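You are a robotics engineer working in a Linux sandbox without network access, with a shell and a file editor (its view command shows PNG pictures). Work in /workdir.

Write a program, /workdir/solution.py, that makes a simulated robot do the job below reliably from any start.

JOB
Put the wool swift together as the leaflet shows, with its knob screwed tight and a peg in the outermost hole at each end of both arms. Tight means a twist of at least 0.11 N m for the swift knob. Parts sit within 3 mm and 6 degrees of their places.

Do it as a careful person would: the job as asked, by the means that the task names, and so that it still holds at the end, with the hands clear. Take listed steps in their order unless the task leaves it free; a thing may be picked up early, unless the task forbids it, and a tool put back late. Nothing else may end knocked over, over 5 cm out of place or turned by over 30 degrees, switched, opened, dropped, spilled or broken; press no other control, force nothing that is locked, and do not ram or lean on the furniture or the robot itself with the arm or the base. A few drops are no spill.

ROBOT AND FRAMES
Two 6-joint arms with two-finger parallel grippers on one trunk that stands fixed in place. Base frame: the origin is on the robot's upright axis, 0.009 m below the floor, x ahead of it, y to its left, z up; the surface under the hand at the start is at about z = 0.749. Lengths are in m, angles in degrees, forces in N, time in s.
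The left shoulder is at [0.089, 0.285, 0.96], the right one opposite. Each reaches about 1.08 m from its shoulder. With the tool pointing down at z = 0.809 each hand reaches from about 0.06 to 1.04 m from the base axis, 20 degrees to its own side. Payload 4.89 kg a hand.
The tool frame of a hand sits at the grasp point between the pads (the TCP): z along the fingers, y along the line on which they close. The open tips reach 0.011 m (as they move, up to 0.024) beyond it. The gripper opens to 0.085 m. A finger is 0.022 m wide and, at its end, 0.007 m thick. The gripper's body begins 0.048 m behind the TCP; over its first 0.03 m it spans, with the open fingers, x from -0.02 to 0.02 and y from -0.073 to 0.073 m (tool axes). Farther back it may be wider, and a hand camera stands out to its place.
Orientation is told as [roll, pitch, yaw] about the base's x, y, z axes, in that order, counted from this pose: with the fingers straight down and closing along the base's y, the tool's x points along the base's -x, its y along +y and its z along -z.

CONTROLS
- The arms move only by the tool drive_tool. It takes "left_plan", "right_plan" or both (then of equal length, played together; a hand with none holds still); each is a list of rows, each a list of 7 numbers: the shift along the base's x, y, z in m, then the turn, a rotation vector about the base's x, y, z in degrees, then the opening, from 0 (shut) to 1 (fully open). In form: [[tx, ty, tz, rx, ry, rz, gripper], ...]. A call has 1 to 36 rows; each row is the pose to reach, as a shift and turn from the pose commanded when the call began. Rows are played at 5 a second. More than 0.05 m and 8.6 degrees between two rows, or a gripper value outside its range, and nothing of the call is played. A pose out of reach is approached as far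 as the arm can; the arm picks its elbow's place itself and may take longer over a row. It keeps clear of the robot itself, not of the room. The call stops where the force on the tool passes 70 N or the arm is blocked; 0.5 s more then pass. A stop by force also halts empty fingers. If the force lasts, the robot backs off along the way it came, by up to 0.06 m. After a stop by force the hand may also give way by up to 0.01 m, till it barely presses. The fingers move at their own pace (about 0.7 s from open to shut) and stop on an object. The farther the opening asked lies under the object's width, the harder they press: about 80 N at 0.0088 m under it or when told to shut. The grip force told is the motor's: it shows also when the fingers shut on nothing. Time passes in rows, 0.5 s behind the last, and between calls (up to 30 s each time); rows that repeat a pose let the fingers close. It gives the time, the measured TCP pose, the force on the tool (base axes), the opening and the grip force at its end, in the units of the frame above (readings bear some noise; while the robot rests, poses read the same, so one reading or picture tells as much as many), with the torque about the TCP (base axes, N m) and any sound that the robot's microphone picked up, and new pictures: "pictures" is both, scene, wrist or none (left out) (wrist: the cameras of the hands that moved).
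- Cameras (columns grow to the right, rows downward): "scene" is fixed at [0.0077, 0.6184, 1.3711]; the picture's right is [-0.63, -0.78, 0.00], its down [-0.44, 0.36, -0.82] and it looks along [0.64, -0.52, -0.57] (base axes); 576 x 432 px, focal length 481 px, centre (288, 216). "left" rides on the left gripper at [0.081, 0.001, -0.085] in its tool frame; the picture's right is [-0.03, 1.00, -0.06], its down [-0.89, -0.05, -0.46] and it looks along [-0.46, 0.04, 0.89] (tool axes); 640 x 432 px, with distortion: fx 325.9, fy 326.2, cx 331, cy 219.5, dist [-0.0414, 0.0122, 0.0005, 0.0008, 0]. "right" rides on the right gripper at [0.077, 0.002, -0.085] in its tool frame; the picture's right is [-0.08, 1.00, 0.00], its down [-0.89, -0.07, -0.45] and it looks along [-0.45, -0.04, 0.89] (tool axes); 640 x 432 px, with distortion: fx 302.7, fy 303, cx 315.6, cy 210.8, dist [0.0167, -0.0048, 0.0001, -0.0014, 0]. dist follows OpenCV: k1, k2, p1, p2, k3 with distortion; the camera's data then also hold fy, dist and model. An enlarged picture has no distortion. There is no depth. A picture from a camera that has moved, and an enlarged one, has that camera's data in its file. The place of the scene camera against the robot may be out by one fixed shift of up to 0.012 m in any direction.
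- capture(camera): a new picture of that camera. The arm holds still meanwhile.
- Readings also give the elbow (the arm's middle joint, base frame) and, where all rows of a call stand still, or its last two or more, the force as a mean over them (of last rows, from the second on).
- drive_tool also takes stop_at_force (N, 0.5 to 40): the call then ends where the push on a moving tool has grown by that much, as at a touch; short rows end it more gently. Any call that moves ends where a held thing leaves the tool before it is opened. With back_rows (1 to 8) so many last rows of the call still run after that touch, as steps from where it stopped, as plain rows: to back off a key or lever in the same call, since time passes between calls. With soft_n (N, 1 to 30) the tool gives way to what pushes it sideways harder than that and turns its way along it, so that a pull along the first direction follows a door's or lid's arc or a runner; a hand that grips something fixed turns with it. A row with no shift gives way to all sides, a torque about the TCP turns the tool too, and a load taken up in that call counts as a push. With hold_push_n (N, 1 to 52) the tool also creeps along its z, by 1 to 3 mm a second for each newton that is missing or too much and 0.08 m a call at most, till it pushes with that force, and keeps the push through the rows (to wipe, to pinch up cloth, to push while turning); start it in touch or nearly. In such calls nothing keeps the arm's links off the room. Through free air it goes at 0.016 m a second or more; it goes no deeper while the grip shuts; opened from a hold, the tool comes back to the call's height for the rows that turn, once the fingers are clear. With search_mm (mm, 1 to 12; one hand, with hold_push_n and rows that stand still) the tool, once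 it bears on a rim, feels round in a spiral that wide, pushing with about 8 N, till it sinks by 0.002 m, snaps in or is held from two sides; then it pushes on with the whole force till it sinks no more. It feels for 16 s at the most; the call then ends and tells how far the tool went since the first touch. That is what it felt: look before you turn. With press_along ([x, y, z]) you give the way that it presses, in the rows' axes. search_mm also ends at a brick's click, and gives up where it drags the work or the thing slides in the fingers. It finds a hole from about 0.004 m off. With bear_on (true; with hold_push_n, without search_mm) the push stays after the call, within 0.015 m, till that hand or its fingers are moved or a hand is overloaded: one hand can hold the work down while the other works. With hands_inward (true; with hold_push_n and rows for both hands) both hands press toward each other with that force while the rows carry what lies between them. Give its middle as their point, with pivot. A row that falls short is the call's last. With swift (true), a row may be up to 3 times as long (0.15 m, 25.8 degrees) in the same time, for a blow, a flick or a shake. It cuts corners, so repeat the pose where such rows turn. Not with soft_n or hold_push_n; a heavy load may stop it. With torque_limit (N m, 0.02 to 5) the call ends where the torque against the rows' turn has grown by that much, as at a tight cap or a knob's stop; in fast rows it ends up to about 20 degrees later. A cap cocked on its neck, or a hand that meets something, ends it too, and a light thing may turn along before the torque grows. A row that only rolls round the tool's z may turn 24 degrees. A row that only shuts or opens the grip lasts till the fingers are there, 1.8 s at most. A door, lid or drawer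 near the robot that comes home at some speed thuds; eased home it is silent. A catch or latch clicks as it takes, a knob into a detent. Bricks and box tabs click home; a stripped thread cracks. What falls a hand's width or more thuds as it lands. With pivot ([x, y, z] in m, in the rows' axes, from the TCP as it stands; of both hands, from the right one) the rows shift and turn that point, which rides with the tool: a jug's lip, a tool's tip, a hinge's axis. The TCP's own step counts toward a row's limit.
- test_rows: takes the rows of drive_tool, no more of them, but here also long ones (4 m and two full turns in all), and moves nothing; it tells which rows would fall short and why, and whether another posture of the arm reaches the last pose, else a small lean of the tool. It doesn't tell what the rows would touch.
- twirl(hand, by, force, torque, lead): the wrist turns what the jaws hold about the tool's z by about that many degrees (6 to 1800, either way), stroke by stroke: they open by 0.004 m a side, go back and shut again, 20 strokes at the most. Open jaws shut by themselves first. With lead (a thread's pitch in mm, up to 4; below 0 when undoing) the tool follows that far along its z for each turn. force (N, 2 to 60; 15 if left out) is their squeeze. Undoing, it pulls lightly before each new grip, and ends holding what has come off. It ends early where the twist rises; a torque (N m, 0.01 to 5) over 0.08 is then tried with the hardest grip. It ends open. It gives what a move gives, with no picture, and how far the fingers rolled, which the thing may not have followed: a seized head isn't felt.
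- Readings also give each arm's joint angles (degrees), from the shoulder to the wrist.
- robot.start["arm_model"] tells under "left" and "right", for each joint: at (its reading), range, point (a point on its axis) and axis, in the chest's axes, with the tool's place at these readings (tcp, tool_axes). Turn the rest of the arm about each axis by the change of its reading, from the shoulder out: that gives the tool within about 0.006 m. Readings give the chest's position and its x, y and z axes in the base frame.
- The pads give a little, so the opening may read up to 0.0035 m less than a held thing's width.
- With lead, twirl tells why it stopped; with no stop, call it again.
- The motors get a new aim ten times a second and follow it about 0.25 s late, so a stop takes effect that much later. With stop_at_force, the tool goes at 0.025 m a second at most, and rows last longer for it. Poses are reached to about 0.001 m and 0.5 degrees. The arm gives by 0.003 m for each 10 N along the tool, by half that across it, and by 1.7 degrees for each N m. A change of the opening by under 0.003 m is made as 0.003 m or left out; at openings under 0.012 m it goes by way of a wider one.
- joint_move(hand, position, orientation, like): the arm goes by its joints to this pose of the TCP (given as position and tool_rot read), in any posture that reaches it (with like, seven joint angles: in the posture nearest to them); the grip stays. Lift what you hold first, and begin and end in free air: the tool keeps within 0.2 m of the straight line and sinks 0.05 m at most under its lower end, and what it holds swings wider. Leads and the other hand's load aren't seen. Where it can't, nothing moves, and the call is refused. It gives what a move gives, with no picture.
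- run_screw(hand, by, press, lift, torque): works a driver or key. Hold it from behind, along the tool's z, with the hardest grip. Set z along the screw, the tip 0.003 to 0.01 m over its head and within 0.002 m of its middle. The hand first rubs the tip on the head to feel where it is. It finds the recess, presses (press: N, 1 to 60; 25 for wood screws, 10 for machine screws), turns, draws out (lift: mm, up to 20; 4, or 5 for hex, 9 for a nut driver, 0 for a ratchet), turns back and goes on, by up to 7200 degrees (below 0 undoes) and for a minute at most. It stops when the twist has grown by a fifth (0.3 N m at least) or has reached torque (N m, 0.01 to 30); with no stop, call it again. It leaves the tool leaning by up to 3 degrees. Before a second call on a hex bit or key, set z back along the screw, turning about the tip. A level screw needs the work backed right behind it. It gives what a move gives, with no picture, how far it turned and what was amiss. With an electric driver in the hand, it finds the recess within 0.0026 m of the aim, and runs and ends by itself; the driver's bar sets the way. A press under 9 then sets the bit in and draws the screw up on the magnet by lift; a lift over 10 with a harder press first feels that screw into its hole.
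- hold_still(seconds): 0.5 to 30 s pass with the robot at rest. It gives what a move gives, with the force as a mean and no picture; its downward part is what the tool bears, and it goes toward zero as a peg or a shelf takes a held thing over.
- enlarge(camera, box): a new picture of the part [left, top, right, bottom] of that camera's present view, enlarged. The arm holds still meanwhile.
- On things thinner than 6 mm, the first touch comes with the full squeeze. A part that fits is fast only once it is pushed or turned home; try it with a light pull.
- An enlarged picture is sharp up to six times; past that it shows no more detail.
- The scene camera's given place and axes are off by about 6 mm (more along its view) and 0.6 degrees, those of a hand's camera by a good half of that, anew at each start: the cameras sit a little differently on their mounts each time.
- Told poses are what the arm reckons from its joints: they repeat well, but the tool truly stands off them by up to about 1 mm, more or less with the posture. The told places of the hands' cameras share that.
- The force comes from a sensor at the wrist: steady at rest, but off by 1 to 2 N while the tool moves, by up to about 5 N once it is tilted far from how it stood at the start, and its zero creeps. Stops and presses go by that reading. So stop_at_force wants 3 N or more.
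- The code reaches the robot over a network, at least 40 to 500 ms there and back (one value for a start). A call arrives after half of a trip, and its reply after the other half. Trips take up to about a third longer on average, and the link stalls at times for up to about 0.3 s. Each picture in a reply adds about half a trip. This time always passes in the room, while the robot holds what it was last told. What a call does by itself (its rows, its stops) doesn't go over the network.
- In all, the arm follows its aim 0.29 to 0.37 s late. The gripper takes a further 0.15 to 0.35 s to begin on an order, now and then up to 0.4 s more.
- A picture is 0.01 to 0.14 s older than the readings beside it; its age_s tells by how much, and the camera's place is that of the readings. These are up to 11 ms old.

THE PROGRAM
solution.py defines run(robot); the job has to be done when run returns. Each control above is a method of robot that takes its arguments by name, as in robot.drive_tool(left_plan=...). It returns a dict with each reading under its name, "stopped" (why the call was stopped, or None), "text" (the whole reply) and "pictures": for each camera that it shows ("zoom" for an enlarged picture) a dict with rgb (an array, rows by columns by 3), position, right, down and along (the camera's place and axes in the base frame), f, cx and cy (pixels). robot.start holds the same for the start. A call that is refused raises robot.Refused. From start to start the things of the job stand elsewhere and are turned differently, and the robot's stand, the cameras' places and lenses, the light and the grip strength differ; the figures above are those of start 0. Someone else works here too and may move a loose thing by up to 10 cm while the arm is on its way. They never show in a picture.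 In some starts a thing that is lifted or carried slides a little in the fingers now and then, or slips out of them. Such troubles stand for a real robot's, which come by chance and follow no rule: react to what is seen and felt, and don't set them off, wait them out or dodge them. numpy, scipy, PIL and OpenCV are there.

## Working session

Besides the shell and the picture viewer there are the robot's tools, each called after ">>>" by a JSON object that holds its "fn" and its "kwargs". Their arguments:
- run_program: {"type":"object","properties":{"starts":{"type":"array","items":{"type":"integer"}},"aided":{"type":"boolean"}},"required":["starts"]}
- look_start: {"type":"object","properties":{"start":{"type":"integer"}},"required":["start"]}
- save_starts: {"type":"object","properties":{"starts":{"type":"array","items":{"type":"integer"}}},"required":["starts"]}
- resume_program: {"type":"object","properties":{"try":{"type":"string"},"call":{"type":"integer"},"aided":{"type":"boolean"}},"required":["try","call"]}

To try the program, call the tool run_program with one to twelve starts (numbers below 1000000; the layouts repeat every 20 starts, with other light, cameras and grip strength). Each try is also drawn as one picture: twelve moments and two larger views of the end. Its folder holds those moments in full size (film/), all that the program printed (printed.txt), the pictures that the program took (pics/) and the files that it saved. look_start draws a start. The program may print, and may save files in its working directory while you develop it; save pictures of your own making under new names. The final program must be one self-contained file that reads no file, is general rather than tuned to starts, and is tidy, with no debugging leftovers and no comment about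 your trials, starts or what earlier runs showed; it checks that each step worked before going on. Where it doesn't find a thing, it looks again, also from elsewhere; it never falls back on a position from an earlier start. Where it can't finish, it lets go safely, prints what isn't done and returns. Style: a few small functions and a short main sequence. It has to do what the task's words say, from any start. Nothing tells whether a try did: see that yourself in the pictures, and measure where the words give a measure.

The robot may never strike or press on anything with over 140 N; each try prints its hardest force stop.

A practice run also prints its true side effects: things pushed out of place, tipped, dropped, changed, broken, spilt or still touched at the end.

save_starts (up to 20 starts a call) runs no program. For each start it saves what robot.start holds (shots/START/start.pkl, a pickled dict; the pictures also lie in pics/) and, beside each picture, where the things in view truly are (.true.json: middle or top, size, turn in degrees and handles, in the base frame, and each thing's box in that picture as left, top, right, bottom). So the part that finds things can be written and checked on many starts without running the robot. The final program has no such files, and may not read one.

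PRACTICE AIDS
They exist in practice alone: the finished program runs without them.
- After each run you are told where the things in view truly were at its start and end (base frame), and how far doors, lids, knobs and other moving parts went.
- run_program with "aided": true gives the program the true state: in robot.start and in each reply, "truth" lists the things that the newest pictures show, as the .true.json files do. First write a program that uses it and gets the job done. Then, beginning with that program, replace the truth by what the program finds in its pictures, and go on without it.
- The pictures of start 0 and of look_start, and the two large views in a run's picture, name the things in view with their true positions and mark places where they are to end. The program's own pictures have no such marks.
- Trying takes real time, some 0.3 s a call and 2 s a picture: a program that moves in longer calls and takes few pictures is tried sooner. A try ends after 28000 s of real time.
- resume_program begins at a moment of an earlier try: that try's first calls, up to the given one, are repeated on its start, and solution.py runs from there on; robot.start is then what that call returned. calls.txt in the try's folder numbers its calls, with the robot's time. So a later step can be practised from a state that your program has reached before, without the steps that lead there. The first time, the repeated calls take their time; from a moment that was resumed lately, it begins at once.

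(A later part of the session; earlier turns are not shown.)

```bash
cd /workdir && for s in 8 2 17; do echo "--- $s"; n=$(grep -n SOUND runs/018_start$s/log.txt | head -1 | cut -d: -f1); sed -n "$((n-22)),$((n+8))p" runs/018_start$s/log.txt | cut -c1-190; done; cat runs/019_start8/printed.txt | cut -c1-200 | head -40; cat runs/020_start8/printed.txt | cut -c1-200 | head -30
```

```text
--- 8
 417  870.8 r n=9 [ 0.5192 -0.1546  1.0132] [0.0, -0.1, 70.2] w15.6 F [ 1.   0.1 -0.4] Tz -0.02  
      TRUTH swift peg [0.519, -0.154, 0.974] 151.0 1 [0.922, 1.026]
      TRUTH swift peg [0.357, -0.096, 0.973] 151.0 1 [0.921, 1.026]
 419  872.9 r n=6 [ 0.3573 -0.0966  1.0128] [0.0, -0.3, 70.2] w15.6 F [ 0.6  0.4 -0.8] Tz -0.03  
  FIT 95 arm end n=2 q=0.98 [ 0.4396 -0.1181  0.8109] d [ 0.4 -1.4  0.5] r [ 0.  -0.  -0.3] yaw -172.8 s 0.950
      TRUTH swift peg [0.44, -0.118, 0.974] 151.0 0 [0.922, 1.027]
 421  874.9 r n=4 [ 0.4397 -0.1185  1.0139] [0.0, 0.2, 70.2] w15.6 F [0.1 0.2 0. ] Tz -0.03  
      TRUTH swift peg [0.438, -0.118, 0.879] 151.0 0 [0.827, 0.931]
 422  879.7 r n=20 [ 0.439  -0.1186  0.9188] [0.4, 0.6, 70.2] w15.6 F [ 0.4  0.1 -0.7] Tz -0.03 {'stop_at_force': 5} 
      TRUTH swift peg [0.439, -0.118, 0.879] 151.0 0 [0.827, 0.931]
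  FIT 96 peg n=2 q=0.87 [ 0.4393 -0.1179  0.9312] d [-0.2 -0.   0.2] r [-0.  -0.1 -0. ] yaw 70.2 s 0.950
  FIT 97 arm end n=1 q=0.85 [ 0.4397 -0.1181  0.8109] d [-0.1  0.  -0. ] r [ 0. -0.  0.] yaw -172.8 s 0.950
      TRUTH swift peg [0.44, -0.118, 0.872] 151.0 0 [0.82, 0.925]
 425  881.7 r n=3 [ 0.4397 -0.1188  0.9119] [0.4, 0.1, 70.2] w15.6 F [0.3 0.3 0. ] Tz 0.0 {'stop_at_force': 5} 
      TRUTH swift peg [0.439, -0.118, 0.867] 151.0 0 [0.815, 0.92]
 426  883.1 r n=3 [ 0.4388 -0.1186  0.9068] [0.4, 0.1, 70.2] w15.6 F [0.6 0.3 0.2] Tz -0.02 {'stop_at_force': 5} 
      TRUTH swift arm [0.619, -0.096, 0.803] -172.0 0 [0.795, 0.811]
      TRUTH swift arm [0.619, -0.096, 0.803] -82.0 180 [0.795, 0.811]
      TRUTH swift washer [0.619, -0.095, 0.793] 121.0 0 [0.791, 0.796]
      TRUTH swift peg [0.716, -0.079, 0.747] -89.0 90 [0.737, 0.758]
      TRUTH swift peg [0.439, -0.119, 0.852] 150.0 1 [0.8, 0.905]
      TRUTH swift knob [0.619, -0.096, 0.828] -104.0 0 [0.817, 0.838]
   SOUND thud
 428  886.4 r n=12 [ 0.4397 -0.1192  0.892 ] [0.1, 0.5, 70.2] w15.1 F [ 0.6 -0.1 -0.2] Tz -0.02 {'stop_at_force': 3.5} 
      TRUTH swift peg [0.717, -0.074, 0.747] 90.0 89 [0.736, 0.757]
  FIT 98 arm end n=1 q=0.52 [ 0.44   -0.1183  0.8037] d [-0.2  0.3 -7.2] r [ 0. -0.  0.] yaw -172.8 s 0.950
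      TRUTH swift arm [0.62, -0.095, 0.804] -173.0 3 [0.785, 0.822]
      TRUTH swift arm [0.62, -0.095, 0.804] -83.0 177 [0.795, 0.813]
      TRUTH swift washer [0.62, -0.096, 0.814] -43.0 3 [0.81, 0.817]
      TRUTH swift washer [0.62, -0.095, 0.793] 121.0 0 [0.791, 0.796]
      TRUTH swift peg [0.717, -0.077, 0.747] -83.0 89 [0.737, 0.757]
--- 2
--- 17
['swift spindle foot', 'swift cross foot', 'swift spacer', 'swift arm', 'swift arm', 'swift washer', 'swift washer', 'swift peg', 'swift peg', 'swift peg', 'swift peg', 'swift knob', 'swift peg block'
884.9 [0.4389, -0.1187, 0.9072] [0.3, 0.3, 0.2] [([0.8, -0.073, 0.848], -137.0, 0), ([0.439, -0.118, 0.868], 151.0, 0)] [[0.795, 0.811]] None
885.8 [0.4393, -0.1186, 0.905] [0.9, -0.1, 0.0] [([0.8, -0.073, 0.848], -137.0, 0), ([0.439, -0.118, 0.865], 151.0, 0)] [[0.795, 0.811]] None
886.8 [0.439, -0.1186, 0.9037] [0.3, 0.1, 0.4] [([0.8, -0.073, 0.848], -137.0, 0), ([0.439, -0.118, 0.864], 151.0, 0)] [[0.795, 0.811]] None
887.8 [0.4392, -0.1187, 0.9021] [-0.1, 0.0, -0.1] [([0.8, -0.073, 0.848], -137.0, 0), ([0.439, -0.118, 0.863], 151.0, 0)] [[0.795, 0.811]] None
888.8 [0.4393, -0.1185, 0.901] [0.5, 0.0, 0.4] [([0.8, -0.073, 0.849], -137.0, 0), ([0.439, -0.118, 0.862], 151.0, 0)] [[0.795, 0.811]] None
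889.7 [0.4392, -0.1185, 0.8991] [0.5, -0.1, 0.3] [([0.8, -0.073, 0.848], -137.0, 0), ([0.439, -0.118, 0.86], 151.0, 0)] [[0.795, 0.811]] None
890.7 [0.4396, -0.1186, 0.898] [0.0, 0.0, -0.1] [([0.8, -0.073, 0.849], -137.0, 0), ([0.439, -0.118, 0.859], 151.0, 0)] [[0.796, 0.811]] None
891.7 [0.4395, -0.1187, 0.8961] [0.5, -0.2, 0.3] [([0.8, -0.073, 0.849], -137.0, 0), ([0.439, -0.118, 0.856], 151.0, 0)] [[0.796, 0.811]] None
892.6 [0.4393, -0.1184, 0.8952] [0.2, -0.1, -0.1] [([0.8, -0.073, 0.848], -137.0, 0), ([0.439, -0.118, 0.855], 151.0, 0)] [[0.795, 0.811]] None
893.6 [0.4396, -0.1185, 0.8932] [0.4, 0.0, -0.6] [([0.8, -0.073, 0.848], -137.0, 0), ([0.439, -0.118, 0.854], 151.0, 0)] [[0.795, 0.811]] None
894.6 [0.4394, -0.1186, 0.8921] [0.2, 0.0, -0.3] [([0.8, -0.073, 0.848], -137.0, 0), ([0.439, -0.118, 0.852], 151.0, 0)] [[0.795, 0.811]] None
895.6 [0.4394, -0.1184, 0.8901] [0.4, 0.2, -0.2] [([0.8, -0.073, 0.848], -137.0, 0), ([0.439, -0.118, 0.85], 151.0, 0)] [[0.795, 0.811]] None
896.5 [0.4394, -0.1185, 0.8888] [0.0, 0.7, -0.3] [([0.8, -0.073, 0.848], -137.0, 0), ([0.439, -0.118, 0.849], 151.0, 0)] [[0.795, 0.811]] None
0.4 -0.4, 0.4 | -0.4, 0.2 | -0.9,-0.7 | -0.3, 0.2 | -0.1, 0.1 | -0.2,-0.0 | -0.5,-0.0 |  0.8,-0.4 tilt 0.4
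0.7  0.3, 1.3 |  0.6,-0.1 | -0.5, 0.0 |  0.6,-0.2 | -0.2,-0.1 | -0.3,-0.2 | -0.4, 0.1 |  0.6,-0.4 tilt 0.1
1.0  0.3,-0.2 |  0.2,-0.3 | -0.5, 0.1 |  0.3,-0.1 | -0.6,-0.0 |  0.3,-0.3 |  0.7, 0.5 | -0.7,-0.0 tilt 0.1
0.4 -0.0,-0.1 | -0.3,-0.3 | -0.4,-0.5 | -0.2, 0.1 |  0.2, 0.6 |  0.1, 0.6 | -0.2,-0.3 | -0.3,-0.3 tilt 0.2
0.7  0.4, 0.2 | -0.6, 0.5 |  0.1,-0.6 |  0.1, 0.3 | -0.2,-0.7 |  0.3, 0.3 | -0.4, 0.6 | -0.8,-0.4 tilt 0.1
1.0 -0.1,-0.3 | -0.2,-0.2 | -0.4,-0.3 |  0.2, 0.8 | -0.3,-0.2 |  0.5,-0.5 | -0.4, 0.1 |  0.4,-0.3 tilt 0.1
0.4 -0.1,-0.2 | -0.3,-0.4 | -0.3,-0.3 |  0.2, 0.5 | -0.2,-0.3 | -0.0,-0.2 | -0.0, 0.1 | -0.0,-0.2 tilt 0.2
0.7 -0.1, 0.0 | -0.2, 0.1 | -0.2,-0.1 | -0.2, 0.0 | -0.3,-0.2 |  0.0,-0.2 |  0.1, 0.7 |  0.1,-0.3 tilt 0.2
1.0  0.3, 0.2 |  0.3,-0.0 | -0.7, 0.5 | -0.2,-1.0 |  0.4, 0.9 |  0.1,-0.4 |  0.2,-0.2 | -0.7, 0.1 tilt 0.1
0.4 -0.4, 0.2 |  0.9,-0.3 | -0.1, 0.1 | -0.2, 0.1 | -0.1, 0.2 | -0.2, 0.2 |  0.8,-0.4 | -0.1, 0.3 tilt 0.1
0.7 -0.4,-0.3 | -0.4,-0.2 |  1.0, 0.4 | -0.5,-0.5 | -0.4,-0.2 |  0.9, 0.3 | -0.6,-0.1 | -0.5,-0.1 tilt 0.2
1.0  0.2,-0.5 | -0.8,-0.1 |  0.7, 0.4 | -0.3,-0.0 | -0.1,-0.0 | -0.3,-0.1 |  0.7,-0.2 | -0.3, 0.2 tilt 0.3sed: invalid option -- '2'
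Usage: sed [OPTION]... {script-only-if-no-other-script} [input-file]...

  -n, --quiet, --silent
                 suppress automatic printing of pattern space
      --debug
                 annotate program execution
  -e script, --expression=script
                 add the script to the commands to be executed
  -f script-file, --file=script-file
                 add the contents of script-file to the commands to be executed
  --follow-symlinks
                 follow symlinks when processing in place
  -i[SUFFIX], --in-place[=SUFFIX]
                 edit files in place (makes backup if SUFFIX supplied)
  -l N, --line-length=N
                 specify the desired line-wrap length for the 'l' command
  --posix
                 disable all GNU extensions.
  -E, -r, --regexp-extended
                 use extended regular expressions in the script
                 (for portability use POSIX -E).
  -s, --separate
                 consider files as separate rather than as a single,
                 continuous long stream.
      --sandbox
                 operate in sandbox mode (disable e/r/w commands).
  -u, --unbuffered
                 load minimal amounts of data from the input files and flush
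                 the output buffers more often
  -z, --null-data
                 separate lines by NUL characters
      --help     display this help and exit
      --version  output version information and exit

If no -e, --expression, -f, or --file option is given, then the first
non-option argument is taken as the sed script to interpret.  All
remaining arguments are names of input files; if no input files are
specified, then the standard input is read.

GNU sed home page: <https://www.gnu.org/software/sed/>.
General help using GNU software: <https://www.gnu.org/gethelp/>.
sed: invalid option -- '2'
Usage: sed [OPTION]... {script-only-if-no-other-script} [input-file]...

  -n, --quiet, --silent
                 suppress automatic printing of pattern space
      --debug
                 annotate program execution
  -e script, --expression=script
                 add the script to the commands to be executed
  -f script-file, --file=script-file
                 add the contents of script-file to the commands to be executed
  --follow-symlinks
                 follow symlinks when processing in place
  -i[SUFFIX], --in-place[=SUFFIX]
                 edit files in place (makes backup if SUFFIX supplied)
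  -l N, --line-length=N
                 specify the desired line-wrap length for the 'l' command
  --posix
                 disable all GNU extensions.
  -E, -r, --regexp-extended
                 use extended regular expressions in the script
                 (for portability use POSIX -E).
  -s, --separate
                 consider files as separate rather than as a single,
                 continuous long stream.
      --sandbox
                 operate in sandbox mode (disable e/r/w commands).
  -u, --unbuffered
                 load minimal amounts of data from the input files and flush
                 the output buffers more often
  -z, --null-data
                 separate lines by NUL characters
      --help     display this help and exit
      --version  output version information and exit

If no -e, --expression, -f, or --file option is given, then the first
non-option argument is taken as the sed script to interpret.  All
remaining arguments are names of input files; if no input files are
specified, then the standard input is read.

GNU sed home page: <https://www.gnu.org/software/sed/>.
General help using GNU software: <https://www.gnu.org/gethelp/>.
```

```bash
cd /workdir && for s in 2 17; do echo "--- $s"; n=$(grep -nE "TRUTH swift peg \[.*\] -?[0-9.]+ ([1-9][0-9]) \[" runs/018_start$s/log.txt | head -1 | cut -d: -f1); sed -n "$((n-16)),$((n+12))p" runs/018_start$s/log.txt | cut -c1-170; done
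```

```text
--- 2
  FIT 89 arm end n=1 q=0.89 [ 0.4798 -0.1052  0.8286] d [-0.2  0.   0. ] r [-0. -0. -0.] yaw 169.0 s 1.074
      TRUTH swift peg [0.48, -0.105, 0.894] -59.0 0 [0.835, 0.953]
 398  816.4 r n=3 [ 0.4795 -0.1053  0.9413] [-0.5, 0.7, 33.3] w17.7 F [-0.3  0.8  0.8] Tz -0.01 {'stop_at_force': 5} 
      TRUTH swift peg [0.48, -0.104, 0.889] -59.0 0 [0.83, 0.948]
 399  817.8 r n=3 [ 0.4787 -0.1049  0.9366] [-0.7, 0.0, 33.3] w17.7 F [0.  0.4 0.1] Tz -0.01 {'stop_at_force': 5} 
      TRUTH swift arm [0.682, -0.143, 0.82] -10.0 1 [0.808, 0.831]
      TRUTH swift arm [0.682, -0.143, 0.82] -101.0 179 [0.811, 0.829]
      TRUTH swift washer [0.682, -0.144, 0.831] 150.0 1 [0.828, 0.834]
      TRUTH swift peg [0.887, -0.184, 0.869] -144.0 5 [0.81, 0.929]
      TRUTH swift peg [0.48, -0.105, 0.874] -59.0 1 [0.814, 0.933]
      TRUTH swift knob [0.682, -0.144, 0.847] 43.0 0 [0.835, 0.859]
 401  821.4 r n=12 [ 0.4795 -0.1052  0.9208] [-0.8, 0.6, 33.3] w17.7 F [ 0.8 -0.1 -0.2] Tz -0.01 {'stop_at_force': 3.5} 
      TRUTH swift arm [0.681, -0.143, 0.819] -10.0 0 [0.81, 0.829]
      TRUTH swift arm [0.681, -0.143, 0.819] -100.0 180 [0.81, 0.828]
      TRUTH swift washer [0.682, -0.144, 0.831] 150.0 0 [0.828, 0.833]
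      TRUTH swift washer [0.681, -0.144, 0.808] -11.0 0 [0.805, 0.811]
      TRUTH swift peg [0.901, -0.14, 0.861] -174.0 53 [0.816, 0.907]
      TRUTH swift peg [0.48, -0.105, 0.873] -59.0 1 [0.814, 0.932]
      TRUTH swift knob [0.681, -0.144, 0.847] 43.0 0 [0.835, 0.859]
  FIT 90 arm end n=1 q=0.35 [ 0.48   -0.1056  0.825 ] d [-0.3  0.3 -3.6] r [-0. -0. -0.] yaw 169.0 s 1.074
      TRUTH swift arm [0.681, -0.143, 0.82] -10.0 3 [0.8, 0.84]
      TRUTH swift arm [0.681, -0.143, 0.82] -101.0 177 [0.81, 0.83]
      TRUTH swift washer [0.681, -0.144, 0.831] 149.0 3 [0.827, 0.835]
      TRUTH swift peg [0.919, -0.109, 0.756] 163.0 89 [0.744, 0.768]
      TRUTH swift peg [0.48, -0.105, 0.862] -59.0 1 [0.803, 0.921]
 403  824.5 r n=11 [ 0.4795 -0.1052  0.9089] [-0.5, 0.4, 33.3] w17.7 F [0.3 0.8 0.6] Tz -0.01 {'stop_at_force': 3.5} stopped in row 11 (right hand): the force on the tool
      TRUTH swift arm [0.681, -0.143, 0.82] -11.0 3 [0.8, 0.84]
      TRUTH swift washer [0.681, -0.144, 0.808] -11.0 1 [0.805, 0.811]
  FIT 91 arm end n=1 q=0.43 [ 0.4796 -0.1054  0.8164] d [  0.2   0.2 -12.2] r [-0. -0. -0.] yaw 169.0 s 1.074
--- 17
 424  938.0 r n=3 [ 0.4597 -0.1667  0.9292] [-1.0, 0.9, -39.6] w17.1 F [0.5 1.1 0.2] Tz -0.01 {'stop_at_force': 5} 
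      TRUTH swift peg [0.461, -0.166, 0.879] -118.0 0 [0.821, 0.936]
 425  939.2 r n=2 [ 0.4598 -0.1664  0.9245] [-0.9, 0.4, -39.6] w17.1 F [-0.7  1.6 -0.5] Tz 0.0 {'stop_at_force': 5} 
      TRUTH swift arm [0.66, -0.186, 0.811] -6.0 4 [0.789, 0.834]
      TRUTH swift washer [0.659, -0.185, 0.822] 180.0 4 [0.818, 0.826]
      TRUTH swift peg [0.461, -0.166, 0.864] -118.0 0 [0.806, 0.921]
      TRUTH swift peg [0.856, -0.205, 0.874] 69.0 4 [0.816, 0.932]
 427  942.8 r n=12 [ 0.4605 -0.1659  0.9095] [-0.9, 0.5, -39.6] w16.7 F [-1.6  0.4  0.2] Tz -0.02 {'stop_at_force': 3.5} 
  FIT 95 arm end n=1 q=0.69 [ 0.4605 -0.1664  0.8059] d [  0.3  -0.3 -13.1] r [-0. -0.  0.] yaw 174.6 s 1.045
      TRUTH swift spindle foot [0.661, -0.185, 0.788] -50.0 0 [0.74, 0.837]
      TRUTH swift spacer [0.66, -0.185, 0.779] -38.0 0 [0.761, 0.797]
      TRUTH swift arm [0.661, -0.185, 0.811] -5.0 4 [0.789, 0.833]
      TRUTH swift arm [0.661, -0.185, 0.811] -95.0 176 [0.799, 0.822]
      TRUTH swift washer [0.661, -0.185, 0.822] 179.0 4 [0.818, 0.826]
      TRUTH swift washer [0.661, -0.186, 0.799] -1.0 0 [0.797, 0.802]
      TRUTH swift peg [0.461, -0.167, 0.849] -118.0 1 [0.792, 0.907]
      TRUTH swift peg [0.881, -0.056, 0.748] 151.0 89 [0.735, 0.761]
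      TRUTH swift knob [0.661, -0.185, 0.837] 127.0 0 [0.825, 0.849]
 429  946.5 r n=12 [ 0.4598 -0.1672  0.8949] [-0.6, 0.0, -39.5] w16.7 F [-0.9  0.9  0.7] Tz 0.01 {'stop_at_force': 3.5} stopped in row 12 (right hand): the force on the t
      TRUTH swift arm [0.661, -0.185, 0.811] -95.0 176 [0.799, 0.823]
  FIT 96 arm end n=1 q=0.33 [ 0.4602 -0.1671  0.8094] d [ 0.5  0.4 -9.5] r [-0. -0.  0.] yaw 174.6 s 1.045
      TRUTH swift arm [0.661, -0.185, 0.81] -5.0 0 [0.802, 0.819]
      TRUTH swift arm [0.661, -0.185, 0.81] -95.0 180 [0.802, 0.819]
      TRUTH swift washer [0.661, -0.185, 0.821] 179.0 0 [0.818, 0.824]
      TRUTH swift peg [0.461, -0.167, 0.861] -118.0 0 [0.803, 0.918]
 431  948.7 r n=5 [ 0.4603 -0.1669  0.9064] [-0.7, 0.5, -39.5] w16.7 F [-1.   0.7 -1. ] Tz -0.04  
      TRUTH swift arm [0.661, -0.185, 0.81] -5.0 0 [0.801, 0.819]
      TRUTH swift peg [0.461, -0.167, 0.86] -118.0 0 [0.802, 0.917]
 432  950.7 r n=4 [ 0.4603 -0.1669  0.9064] [-0.7, 0.5, -39.5] w33.1 F [-1.   0.7 -0.6] Tz -0.04  
```

```bash
cd /workdir && for s in 2 4 8 17; do echo "--- $s"; awk '/== set_peg/{c++} c>=1' runs/018_start$s/log.txt | grep -E "FIT .* arm end n=1|set_peg" | cut -c1-110; done; grep -hE "FIT .* (foot|arm) n=1" runs/018_start*/log.txt | awk '{print $3,$4,$6,$0}' | sed -E 's/^([a-z]+ [a-z]+ q=[0-9.]+).* d (\[[^]]*\]) r (\[[^]]*\]).*/\1 \2 \3/' | head -80
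```

```text
--- 2
== set_peg 0 call 346
  FIT 81 arm end n=1 q=0.78 [ 0.8831 -0.1836  0.8279] d [ 0.1 -0.2 -0. ] r [ 0.  0. -0.] yaw -10.9 s 1.074
  FIT 82 arm end n=1 q=0.48 [ 0.8832 -0.1834  0.8286] d [0.1 0.3 0.7] r [ 0.  0. -0.] yaw -10.9 s 1.074
  FIT 83 arm end n=1 q=0.41 [ 0.8828 -0.1835  0.8173] d [ -0.3   0.1 -10.6] r [ 0.  0. -0.] yaw -10.9 s 1.074
== set_peg 1 call 377
  FIT 89 arm end n=1 q=0.89 [ 0.4798 -0.1052  0.8286] d [-0.2  0.   0. ] r [-0. -0. -0.] yaw 169.0 s 1.074
  FIT 90 arm end n=1 q=0.35 [ 0.48   -0.1056  0.825 ] d [-0.3  0.3 -3.6] r [-0. -0. -0.] yaw 169.0 s 1.074
  FIT 91 arm end n=1 q=0.43 [ 0.4796 -0.1054  0.8164] d [  0.2   0.2 -12.2] r [-0. -0. -0.] yaw 169.0 s 1.074
== set_peg 2 call 407
  FIT 97 arm end n=1 q=0.82 [ 0.6436 -0.3452  0.8277] d [ 0.2  0.2 -0. ] r [-0. -0.  0.] yaw -100.7 s 1.074
  FIT 98 arm end n=1 q=0.38 [ 0.6437 -0.3452  0.8273] d [ 0.   0.1 -0.4] r [-0. -0.  0.] yaw -100.7 s 1.074
  FIT 99 arm end n=1 q=0.39 [ 0.6434 -0.3457  0.8154] d [  0.5  -0.  -12.3] r [-0. -0.  0.] yaw -100.7 s 1.074
== set_peg 3 call 437
  FIT 105 arm end n=1 q=0.80 [0.7198 0.0577 0.8281] d [-0.2 -0.1  0. ] r [-0. -0. -0.] yaw 79.4 s 1.074
  FIT 106 arm end n=1 q=0.40 [0.7199 0.0577 0.8279] d [ 0.  -0.1 -0.2] r [-0. -0. -0.] yaw 79.4 s 1.074
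  FIT 107 arm end n=1 q=0.34 [0.7197 0.0575 0.8152] d [ -0.2   0.  -12.9] r [-0. -0. -0.] yaw 79.4 s 1.074
--- 4
== set_peg 0 call 367
  FIT 88 arm end n=1 q=0.68 [0.7404 0.0181 0.8107] d [0.6 0.3 0. ] r [ 0.  0. -0.] yaw 5.5 s 1.016
  FIT 89 arm end n=1 q=0.26 [0.7403 0.0182 0.8102] d [-0.1  0.1 -0.4] r [ 0.  0. -0.] yaw 5.5 s 1.016
  FIT 90 arm end n=1 q=0.27 [0.7403 0.0179 0.7966] d [ -0.1  -0.1 -14.1] r [ 0.  0. -0.] yaw 5.5 s 1.016
== set_peg 1 call 398
  FIT 96 arm end n=1 q=0.78 [ 0.3522 -0.0187  0.811 ] d [ 0.1 -0.5 -0. ] r [0. 0. 0.] yaw -174.6 s 1.016
  FIT 97 arm end n=1 q=0.35 [ 0.3524 -0.0187  0.811 ] d [-0.1  0.1 -0. ] r [0. 0. 0.] yaw -174.6 s 1.016
  FIT 98 arm end n=1 q=0.45 [ 0.3522 -0.0188  0.7995] d [  0.1   0.2 -11.6] r [0. 0. 0.] yaw -174.6 s 1.016
== set_peg 2 call 428
  FIT 104 arm end n=1 q=0.83 [ 0.565  -0.1941  0.811 ] d [ 0.2  0.2 -0. ] r [-0.  0.  0.] yaw -84.5 s 1.016
  FIT 105 arm end n=1 q=0.54 [ 0.5649 -0.194   0.8004] d [ -0.1  -0.1 -10.6] r [-0.  0.  0.] yaw -84.5 s 1.016
  FIT 106 arm end n=1 q=0.28 [ 0.5649 -0.1941  0.8014] d [-0.  -0.2 -9.6] r [-0.  0.  0.] yaw -84.5 s 1.016
== set_peg 3 call 458
  FIT 112 arm end n=1 q=0.82 [0.5289 0.1924 0.8112] d [ 0.2 -0.2 -0. ] r [-0.  0. -0.] yaw 95.3 s 1.016
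  FIT 113 arm end n=1 q=0.43 [0.5289 0.1922 0.8117] d [-0.2  0.1  0.4] r [-0.  0. -0.] yaw 95.3 s 1.016
  FIT 114 arm end n=1 q=0.20 [0.5287 0.1923 0.7996] d [ -0.1   0.3 -11.6] r [-0.  0. -0.] yaw 95.3 s 1.016
--- 8
== set_peg 0 call 374
  FIT 89 arm end n=1 q=0.92 [ 0.8009 -0.0726  0.8104] d [-0.  -0.1  0. ] r [ 0. -0.  0.] yaw 7.2 s 0.950
  FIT 90 arm end n=1 q=0.53 [ 0.801  -0.0727  0.8109] d [ 0.1 -0.1  0.6] r [ 0. -0.  0.] yaw 7.2 s 0.950
  FIT 91 arm end n=1 q=0.39 [ 0.8007 -0.0727  0.7982] d [ -0.3  -0.1 -12.2] r [ 0. -0.  0.] yaw 7.2 s 0.950
== set_peg 1 call 404
  FIT 97 arm end n=1 q=0.85 [ 0.4397 -0.1181  0.8109] d [-0.1  0.  -0. ] r [ 0. -0.  0.] yaw -172.8 s 0.950
  FIT 98 arm end n=1 q=0.52 [ 0.44   -0.1183  0.8037] d [-0.2  0.3 -7.2] r [ 0. -0.  0.] yaw -172.8 s 0.950
  FIT 99 arm end n=1 q=0.40 [ 0.4404 -0.1183  0.8019] d [-0.7  0.3 -9. ] r [ 0. -0.  0.] yaw -172.8 s 0.950
== set_peg 2 call 434
  FIT 105 arm end n=1 q=0.84 [ 0.644  -0.2757  0.8104] d [0. 0. 0.] r [-0.  0.  0.] yaw -82.6 s 0.950
  FIT 106 arm end n=1 q=0.41 [ 0.6438 -0.2759  0.8101] d [ 0.2 -0.2 -0.3] r [-0.  0.  0.] yaw -82.6 s 0.950
  FIT 107 arm end n=1 q=0.36 [ 0.644  -0.2754  0.7992] d [ -0.3   0.  -11.2] r [-0.  0.  0.] yaw -82.6 s 0.950
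== set_peg 3 call 464
  FIT 113 arm end n=1 q=0.85 [0.5969 0.0857 0.8109] d [-0.2  0.3  0. ] r [-0.  0. -0.] yaw 97.4 s 0.950
  FIT 114 arm end n=1 q=0.42 [0.5971 0.0856 0.8105] d [-0.1 -0.2 -0.3] r [-0.  0. -0.] yaw 97.4 s 0.950
  FIT 115 arm end n=1 q=0.32 [0.5971 0.0856 0.8001] d [ -0.1  -0.3 -10.7] r [-0.  0. -0.] yaw 97.4 s 0.950
--- 17
== set_peg 0 call 373
  FIT 86 arm end n=1 q=0.79 [ 0.8589 -0.206   0.8179] d [-0.2 -0.3 -0. ] r [-0.  0.  0.] yaw -5.6 s 1.045
  FIT 87 arm end n=1 q=0.44 [ 0.8589 -0.206   0.8188] d [-0.   0.1  1. ] r [-0.  0.  0.] yaw -5.6 s 1.045
  FIT 88 arm end n=1 q=0.31 [ 0.8588 -0.206   0.8063] d [ -0.2  -0.  -11.6] r [-0.  0.  0.] yaw -5.6 s 1.045
== set_peg 1 call 403
  FIT 94 arm end n=1 q=0.86 [ 0.4607 -0.1668  0.819 ] d [-0.4  0.1  0. ] r [-0. -0.  0.] yaw 174.6 s 1.045
  FIT 95 arm end n=1 q=0.69 [ 0.4605 -0.1664  0.8059] d [  0.3  -0.3 -13.1] r [-0. -0.  0.] yaw 174.6 s 1.045
  FIT 96 arm end n=1 q=0.33 [ 0.4602 -0.1671  0.8094] d [ 0.5  0.4 -9.5] r [-0. -0.  0.] yaw 174.6 s 1.045
== set_peg 2 call 433
  FIT 102 arm end n=1 q=0.88 [ 0.6431 -0.3842  0.8183] d [ 0. -0.  0.] r [0. 0. 0.] yaw -95.1 s 1.045
  FIT 103 arm end n=1 q=0.46 [ 0.6428 -0.3844  0.8182] d [ 0.3 -0.2 -0.1] r [0. 0. 0.] yaw -95.1 s 1.045
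  FIT 104 arm end n=1 q=0.43 [ 0.6431 -0.3839  0.8083] d [ -0.3   0.  -10. ] r [0. 0. 0.] yaw -95.1 s 1.045
== set_peg 3 call 466
  FIT 110 arm end n=1 q=0.82 [0.6777 0.0144 0.8193] d [ 0.1 -0.  -0. ] r [0. 0. 0.] yaw 85.0 s 1.045
  FIT 111 arm end n=1 q=0.43 [0.6775 0.0145 0.8195] d [0.  0.2 0.1] r [0. 0. 0.] yaw 85.0 s 1.045
  FIT 112 arm end n=1 q=0.38 [0.6774 0.0144 0.8114] d [-0.   0.2 -7.9] r [0. 0. 0.] yaw 85.0 s 1.045
spindle foot q=0.82 [-1.3 -0.1  0. ] [0. 0. 0.]
spindle foot q=0.80 [-0.4 -0.2  0.6] [-0.  -0.  -0.2]
spindle foot q=0.76 [-0.4  0.2  0. ] [ 0.  -0.1 -0.1]
cross foot q=1.00 [-0.2  0.2  0. ] [ 0.  0. -0.]
cross foot q=0.94 [-0.1  0.2 -0.2] [ 0.  -0.2 -0.1]
cross foot q=0.93 [-0.2 -0.1 -0.3] [-0.  0.  0.]
cross foot q=0.88 [ 0.   0.2 -0. ] [ 0.   0.1 -0. ]
cross foot q=0.87 [ 0.1 -0.2 -0.1] [-0.   0.2 -0. ]
cross foot q=0.86 [ 0.4 -0.1  0.3] [-0.   0.2 -0. ]
cross foot q=0.85 [-0.2  0.5 -0.2] [0.  0.1 0. ]
cross foot q=0.83 [ 0.1 -0.3  0. ] [ 0.   0.  -0.1]
cross foot q=0.89 [ 0.1 -0.1  0.6] [ 0.  -0.1 -0. ]
cross foot q=0.87 [-0.2 -0.  -0.3] [-0. -0.  0.]
spindle foot q=0.75 [-1.2  0.1  0. ] [0.  0.  0.1]
spindle foot q=0.60 [0.4 0.6 0.5] [ 0.  -0.6 -0.2]
spindle foot q=0.68 [ 0.2 -0.1  0.7] [-0.  -0.3 -0.1]
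cross foot q=0.91 [-0.3  0.2  0. ] [0. 0. 0.]
cross foot q=0.82 [0.5 0.3 0.4] [ 0.  -0.7 -0.2]
cross foot q=0.83 [-0.1  0.1  0.4] [ 0.   0.4 -0.1]
spindle foot q=0.81 [-1.6  0.3  0. ] [0. 0. 0.]
spindle foot q=0.78 [-0.4  0.3  0.2] [ 0.   0.2 -0.1]
spindle foot q=0.81 [-0.   0.1  0.3] [-0.   0.1 -0.1]
cross foot q=0.99 [-0.8 -0.1  0. ] [-0.  0.  0.]
cross foot q=0.95 [-0.2  0.2  0.2] [ 0.   0.4 -0.1]
cross foot q=0.87 [ 0.1 -0.1  0.3] [-0.   0.3 -0. ]
lower arm q=0.75 [-0.7  0.2  0. ] [0. 0. 0.]
lower arm q=0.78 [-1.   0.3  0.5] [ 0.  -0.5 -0.1]
lower arm q=0.82 [-0.  -0.   0.3] [ 0.  -0.5  0. ]
upper arm q=0.99 [-0.7  0.2  0. ] [0. 0. 0.]
upper arm q=0.96 [-0.4  0.  -0.6] [ 0.  -0.2 -0. ]
upper arm q=0.90 [ 0.   0.2 -0. ] [ 0.   0.  -0.1]
spindle foot q=0.81 [-0.3 -0.4  0. ] [ 0.   0.  -0.1]
spindle foot q=0.79 [-0.3  0.1  0.5] [-0.  -0.2 -0.2]
spindle foot q=0.78 [-0.1 -0.2  0.1] [-0.   0.1 -0.1]
cross foot q=1.00 [-0.7 -0.5  0. ] [ 0.  0. -0.]
cross foot q=1.00 [-0.6  0.1 -0. ] [ 0.  -0.  -0.2]
cross foot q=0.86 [ 0.6 -0.3  0.4] [-0.   0.3  0. ]
lower arm q=0.75 [-0.3 -0.2  0. ] [ 0.  0. -0.]
lower arm q=0.93 [ 0.  -0.4  0.8] [-0.  -0.8  0. ]
lower arm q=0.81 [-0.7 -0.1 -0. ] [-0.  -0.3 -0.1]
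upper arm q=1.00 [ 0.4 -0.2  0. ] [0. 0. 0.]
upper arm q=0.92 [-0.5 -0.2  0.2] [-0.  -0.1  0. ]
upper arm q=0.80 [ 0.  0. -0.] [-0.  -0.2  0. ]
upper arm q=1.00 [0. 0. 0.] [ 0.  0. -0.]
upper arm q=0.97 [ 0.1 -0.2  0.7] [-0.   0.2  0. ]
upper arm q=0.97 [-0.1 -0.  -0.2] [ 0. -0.  0.]
spindle foot q=0.81 [-0.1 -0.2  0. ] [ 0.   0.  -0.1]
spindle foot q=0.76 [ 0.2 -0.1  0.1] [-0.  -0.1 -0. ]
spindle foot q=0.81 [ 0.1 -0.  -0.4] [ 0.  -0.1  0. ]
cross foot q=1.00 [-0.3  0.   0. ] [ 0.  0. -0.]
cross foot q=1.00 [-0.8 -0.3 -0.1] [-0.   0.   0.1]
cross foot q=0.76 [0.1 0.2 0.3] [ 0.   0.1 -0. ]
lower arm q=0.88 [0.  0.2 0. ] [ 0.  0. -0.]
lower arm q=0.95 [-0.7  0.1  0.8] [ 0.  -0.9 -0. ]
lower arm q=0.79 [ 0.6 -0.1  0.1] [ 0.  -0.4  0. ]
upper arm q=1.00 [ 0.2 -0.3 -0. ] [ 0.  0. -0.]
upper arm q=0.92 [-0.1 -0.3  0.2] [-0.   0.1  0.1]
upper arm q=0.91 [-0.1  0.4  0.2] [ 0.  -0.2 -0.1]
lower arm q=0.76 [0.5 0.6 0. ] [ 0.  0. -0.]
lower arm q=0.82 [-0.7  0.3  0.5] [ 0.  -0.3 -0.1]
lower arm q=0.93 [-0.4 -0.4  0.1] [-0.  -0.7  0. ]
cross foot q=1.00 [-0.2  0.   0. ] [ 0.  0. -0.]
cross foot q=0.95 [-0.5  0.3  0.8] [ 0.  -0.1 -0.2]
cross foot q=0.94 [-0.1 -0.1  0.5] [ 0.   0.4 -0.1]
spindle foot q=0.82 [0.1 0.1 0. ] [ 0.  0. -0.]
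spindle foot q=0.80 [-0.4  0.1 -0.1] [-0.   0.1  0. ]
spindle foot q=0.82 [ 0.3  0.2 -0.1] [-0.   0.4  0.1]
cross foot q=1.00 [-0.3  0.1  0. ] [0. 0. 0.]
cross foot q=0.98 [ 0.2 -0.1 -0.2] [-0.   0.1  0.1]
cross foot q=0.87 [ 0.2  0.3 -0.1] [-0.   0.1  0. ]
lower arm q=0.90 [-0.1  0.4  0. ] [ 0. -0. -0.]
lower arm q=0.95 [-0.4 -0.1  0.4] [ 0.  -0.8  0.1]
lower arm q=0.84 [0.3 0.3 0. ] [ 0.  -0.8 -0.1]
upper arm q=1.00 [0.2 0.3 0. ] [ 0.  0. -0.]
upper arm q=0.95 [-0.6  0.2 -0.1] [ 0. -0.  0.]
upper arm q=0.85 [ 0.5  0.3 -0.4] [0.  0.1 0. ]
```

```bash
cd /workdir && for s in 4 8; do echo "--- $s"; n=$(grep -n "== screw_down" runs/018_start$s/log.txt | cut -d: -f1); sed -n "$((n-12)),$((n+260))p" runs/018_start$s/log.txt | grep -E "TRUTH swift knob|^ +[0-9]|FIT|==" | cut -c1-135 | awk 'NR<=24 || /Tz 0.[1-9]/'; done
```

```text
--- 4
      TRUTH swift knob [0.546, 0.0, 0.847] -159.0 0 [0.836, 0.858]
 316  634.8 l n=3 [0.545  0.0007 0.8643] [-0.2, 0.1, 133.3] w31.2 F [-0.1  0.1 -0.6] Tz 0.02 {'stop_at_force': 5} 
      TRUTH swift knob [0.546, 0.0, 0.844] -159.0 0 [0.832, 0.855]
 317  636.0 l n=2 [0.5449 0.0009 0.8614] [0.0, -0.4, 133.3] w31.2 F [-0.1  0.1  0. ] Tz 0.01 {'stop_at_force': 5} 
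      TRUTH swift knob [0.546, 0.0, 0.836] -159.0 0 [0.825, 0.847]
 318  637.9 l n=5 [0.5448 0.0005 0.8537] [-0.2, -0.2, 133.1] w31.2 F [ 0.3 -0.3  0.9] Tz 0.02 {'stop_at_force': 5} stopped in row 5 (le
== screw_down left call 318
      TRUTH swift knob [0.546, 0.0, 0.835] 43.0 0 [0.824, 0.847]
 319  646.0 l n=36 [ 0.546  -0.      0.8527] [-0.1, -0.2, -24.1] w31.2 F [-4.9  3.3 20. ] Tz 0.03 {'hold_push_n': 20, 'torque_limit': 0
      TRUTH swift knob [0.546, 0.0, 0.835] -114.0 0 [0.824, 0.846]
 320  654.0 l n=36 [0.5451 0.0001 0.8523] [-0.1, -0.2, 178.5] w31.2 F [-4.5  3.1 20.2] Tz 0.02 {'hold_push_n': 20, 'torque_limit': 0.08
 321  655.9 l n=5 [0.5453 0.0003 0.8524] [0.0, -0.3, 178.5] w31.2 F [0.  0.5 2.3] Tz 0.02 {'hold_push_n': 2} 
 322  658.0 l n=4 [0.5453 0.0003 0.8515] [0.0, -0.3, 178.5] w48.0 F [ 0.3  0.1 -0.3] Tz 0.02  
 323  661.7 l n=14 [0.5454 0.0006 0.8517] [0.0, -0.3, 133.2] w48.0 F [ 0.3 -0.1 -0.9] Tz 0.01  
 324  663.0 l n=2 [0.5453 0.0003 0.8524] [0.0, -0.3, 132.9] w48.0 F [ 0.2  0.2 -0.7] Tz 0.01  
 325  665.3 l n=4 [0.5452 0.0003 0.8523] [-0.1, -0.2, 132.9] w31.2 F [-0.5  0.4 -0.5] Tz 0.01  
      TRUTH swift knob [0.546, 0.0, 0.834] 89.0 0 [0.823, 0.846]
 326  673.4 l n=36 [ 0.5458 -0.0001  0.8517] [-0.1, -0.2, -24.5] w31.2 F [-1.9  1.4 19.3] Tz 0.03 {'hold_push_n': 20, 'torque_limit': 0
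      TRUTH swift knob [0.546, 0.0, 0.834] -69.0 0 [0.822, 0.845]
 327  681.6 l n=36 [ 0.5453 -0.0002  0.8514] [-0.2, -0.1, 177.8] w31.2 F [-4.4  3.4 20.2] Tz 0.02 {'hold_push_n': 20, 'torque_limit': 0
 328  683.5 l n=5 [ 0.5453 -0.0002  0.8514] [-0.2, -0.1, 177.7] w31.2 F [-0.2  0.2  2.5] Tz 0.02 {'hold_push_n': 2} 
      TRUTH swift knob [0.546, 0.0, 0.834] -69.0 0 [0.823, 0.845]
 329  685.6 l n=4 [0.5452 0.     0.8503] [-0.2, -0.1, 177.7] w48.0 F [ 0.3 -0.1  0.2] Tz 0.02  
 330  689.3 l n=14 [0.5453 0.0004 0.8503] [-0.1, 0.0, 133.3] w48.0 F [ 0.4 -0.3 -0.3] Tz 0.01  
 362  812.7 l n=4 [ 0.5457 -0.0007  0.8473] [0.2, 0.0, 0.7] w31.2 F [-4.4  3.4 20.3] Tz 0.11 {'hold_push_n': 20} 
 363  814.4 l n=4 [ 0.5457 -0.0007  0.8473] [0.2, 0.0, -2.4] w31.2 F [-4.6  3.3 20. ] Tz 0.12 {'hold_push_n': 20} 
 364  816.0 l n=4 [ 0.5457 -0.0007  0.8473] [0.2, 0.0, -5.2] w31.2 F [-4.   3.1 19.9] Tz 0.11 {'hold_push_n': 20} 
 365  817.7 l n=4 [ 0.5458 -0.0007  0.8473] [0.2, 0.0, -7.6] w31.2 F [-4.2  3.2 20. ] Tz 0.5 {'hold_push_n': 20} 
 366  819.6 l n=5 [ 0.5458 -0.0007  0.8473] [0.2, 0.0, -8.1] w31.2 F [-0.3  0.6  2.3] Tz 0.21 {'hold_push_n': 2} 
--- 8
      TRUTH swift knob [0.616, -0.097, 0.881] 112.0 0 [0.87, 0.892]
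 311  572.5 r n=3 [ 0.616  -0.0972  0.8995] [-0.1, 0.2, 180.0] w29.3 F [ 0.  -0.4 -0.7] Tz 0.0  
      TRUTH swift knob [0.616, -0.097, 0.849] 113.0 1 [0.839, 0.86]
 312  574.9 r n=8 [ 0.6162 -0.0973  0.868 ] [0.2, -0.4, -179.6] w29.3 F [ 0.5  0.2 -0.4] Tz 0.02 {'stop_at_force': 5} 
  FIT 83 knob n=1 q=0.63 [ 0.6167 -0.0971  0.8603] d [ 0.  -0.1 -0. ] r [-0.  -0.4 -0. ] yaw -179.6 s 0.950
      TRUTH swift knob [0.616, -0.097, 0.843] 113.0 0 [0.833, 0.854]
 314  576.5 r n=3 [ 0.6169 -0.0976  0.8619] [0.0, 0.3, -179.6] w29.3 F [ 0.   0.1 -0.2] Tz 0.0 {'stop_at_force': 5} 
      TRUTH swift knob [0.616, -0.097, 0.84] 112.0 0 [0.83, 0.851]
 315  577.7 r n=2 [ 0.6159 -0.0969  0.8588] [0.0, 0.3, 179.9] w29.3 F [ 0.4  0.  -0.7] Tz 0.01 {'stop_at_force': 5} 
      TRUTH swift knob [0.616, -0.097, 0.835] 113.0 0 [0.825, 0.846]
 316  579.2 r n=5 [ 0.6171 -0.0971  0.854 ] [0.1, 0.3, -179.6] w29.3 F [0.4 0.9 0.7] Tz -0.01 {'stop_at_force': 5} stopped in row 5 (ri
== screw_down right call 316
      TRUTH swift knob [0.617, -0.097, 0.835] -45.0 0 [0.824, 0.845]
 317  587.2 r n=36 [ 0.6175 -0.0969  0.8533] [0.1, 0.3, 22.9] w29.3 F [-4.3 -2.9 19.7] Tz 0.02 {'hold_push_n': 20, 'torque_limit': 0.08
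      TRUTH swift knob [0.617, -0.097, 0.834] 158.0 0 [0.824, 0.845]
 318  595.2 r n=36 [ 0.6176 -0.0972  0.8528] [0.3, 0.3, -134.5] w29.3 F [-3.9 -2.4 19.6] Tz 0.01 {'hold_push_n': 20, 'torque_limit': 0.
 319  597.0 r n=5 [ 0.6176 -0.0972  0.8528] [0.3, 0.3, -134.5] w29.3 F [ 0.1 -0.4  2. ] Tz 0.01 {'hold_push_n': 2} 
 320  598.9 r n=4 [ 0.6175 -0.0971  0.8518] [0.3, 0.3, -134.5] w45.1 F [ 0.1  0.1 -0.4] Tz 0.0  
 321  602.6 r n=14 [ 0.6171 -0.0976  0.8516] [0.2, 0.3, -179.7] w45.1 F [ 0.5  0.2 -0.5] Tz 0.0  
 322  603.8 r n=2 [ 0.6184 -0.097   0.8528] [0.0, -0.1, -179.7] w45.1 F [ 0.6  0.2 -0.5] Tz -0.01  
 323  606.0 r n=4 [ 0.6184 -0.097   0.8528] [0.0, -0.1, -179.7] w29.3 F [ 0.7  0.  -0.3] Tz -0.02  
      TRUTH swift knob [0.618, -0.096, 0.834] 0.0 0 [0.823, 0.845]
 324  618.8 r n=36 [ 0.6175 -0.0966  0.8523] [-0.1, 0.0, 22.9] w29.3 F [-7.1 -1.3 20.9] Tz 0.0 {'hold_push_n': 20, 'torque_limit': 0.08
      TRUTH swift knob [0.618, -0.097, 0.833] -157.0 0 [0.823, 0.844]
 368  795.0 r n=4 [ 0.6205 -0.0963  0.8456] [-0.3, -0.2, 20.1] w29.3 F [-4.2 -1.9 20. ] Tz 0.1 {'hold_push_n': 20} 
 369  796.5 r n=4 [ 0.6205 -0.0964  0.8455] [-0.3, -0.2, 17.1] w29.3 F [-4.5 -1.9 20. ] Tz 0.13 {'hold_push_n': 20} 
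 370  798.1 r n=4 [ 0.6205 -0.0963  0.8455] [-0.2, -0.3, 14.0] w29.3 F [-4.1 -2.5 19.9] Tz 0.12 {'hold_push_n': 20} 
 371  799.7 r n=4 [ 0.6205 -0.0963  0.8455] [-0.2, -0.3, 11.0] w29.3 F [-4.8 -2.2 20.6] Tz 0.14 {'hold_push_n': 20} 
 372  801.3 r n=4 [ 0.6207 -0.0961  0.8455] [-0.2, -0.3, 8.3] w29.3 F [-4.2 -2.  19.8] Tz 0.33 {'hold_push_n': 20} 
```

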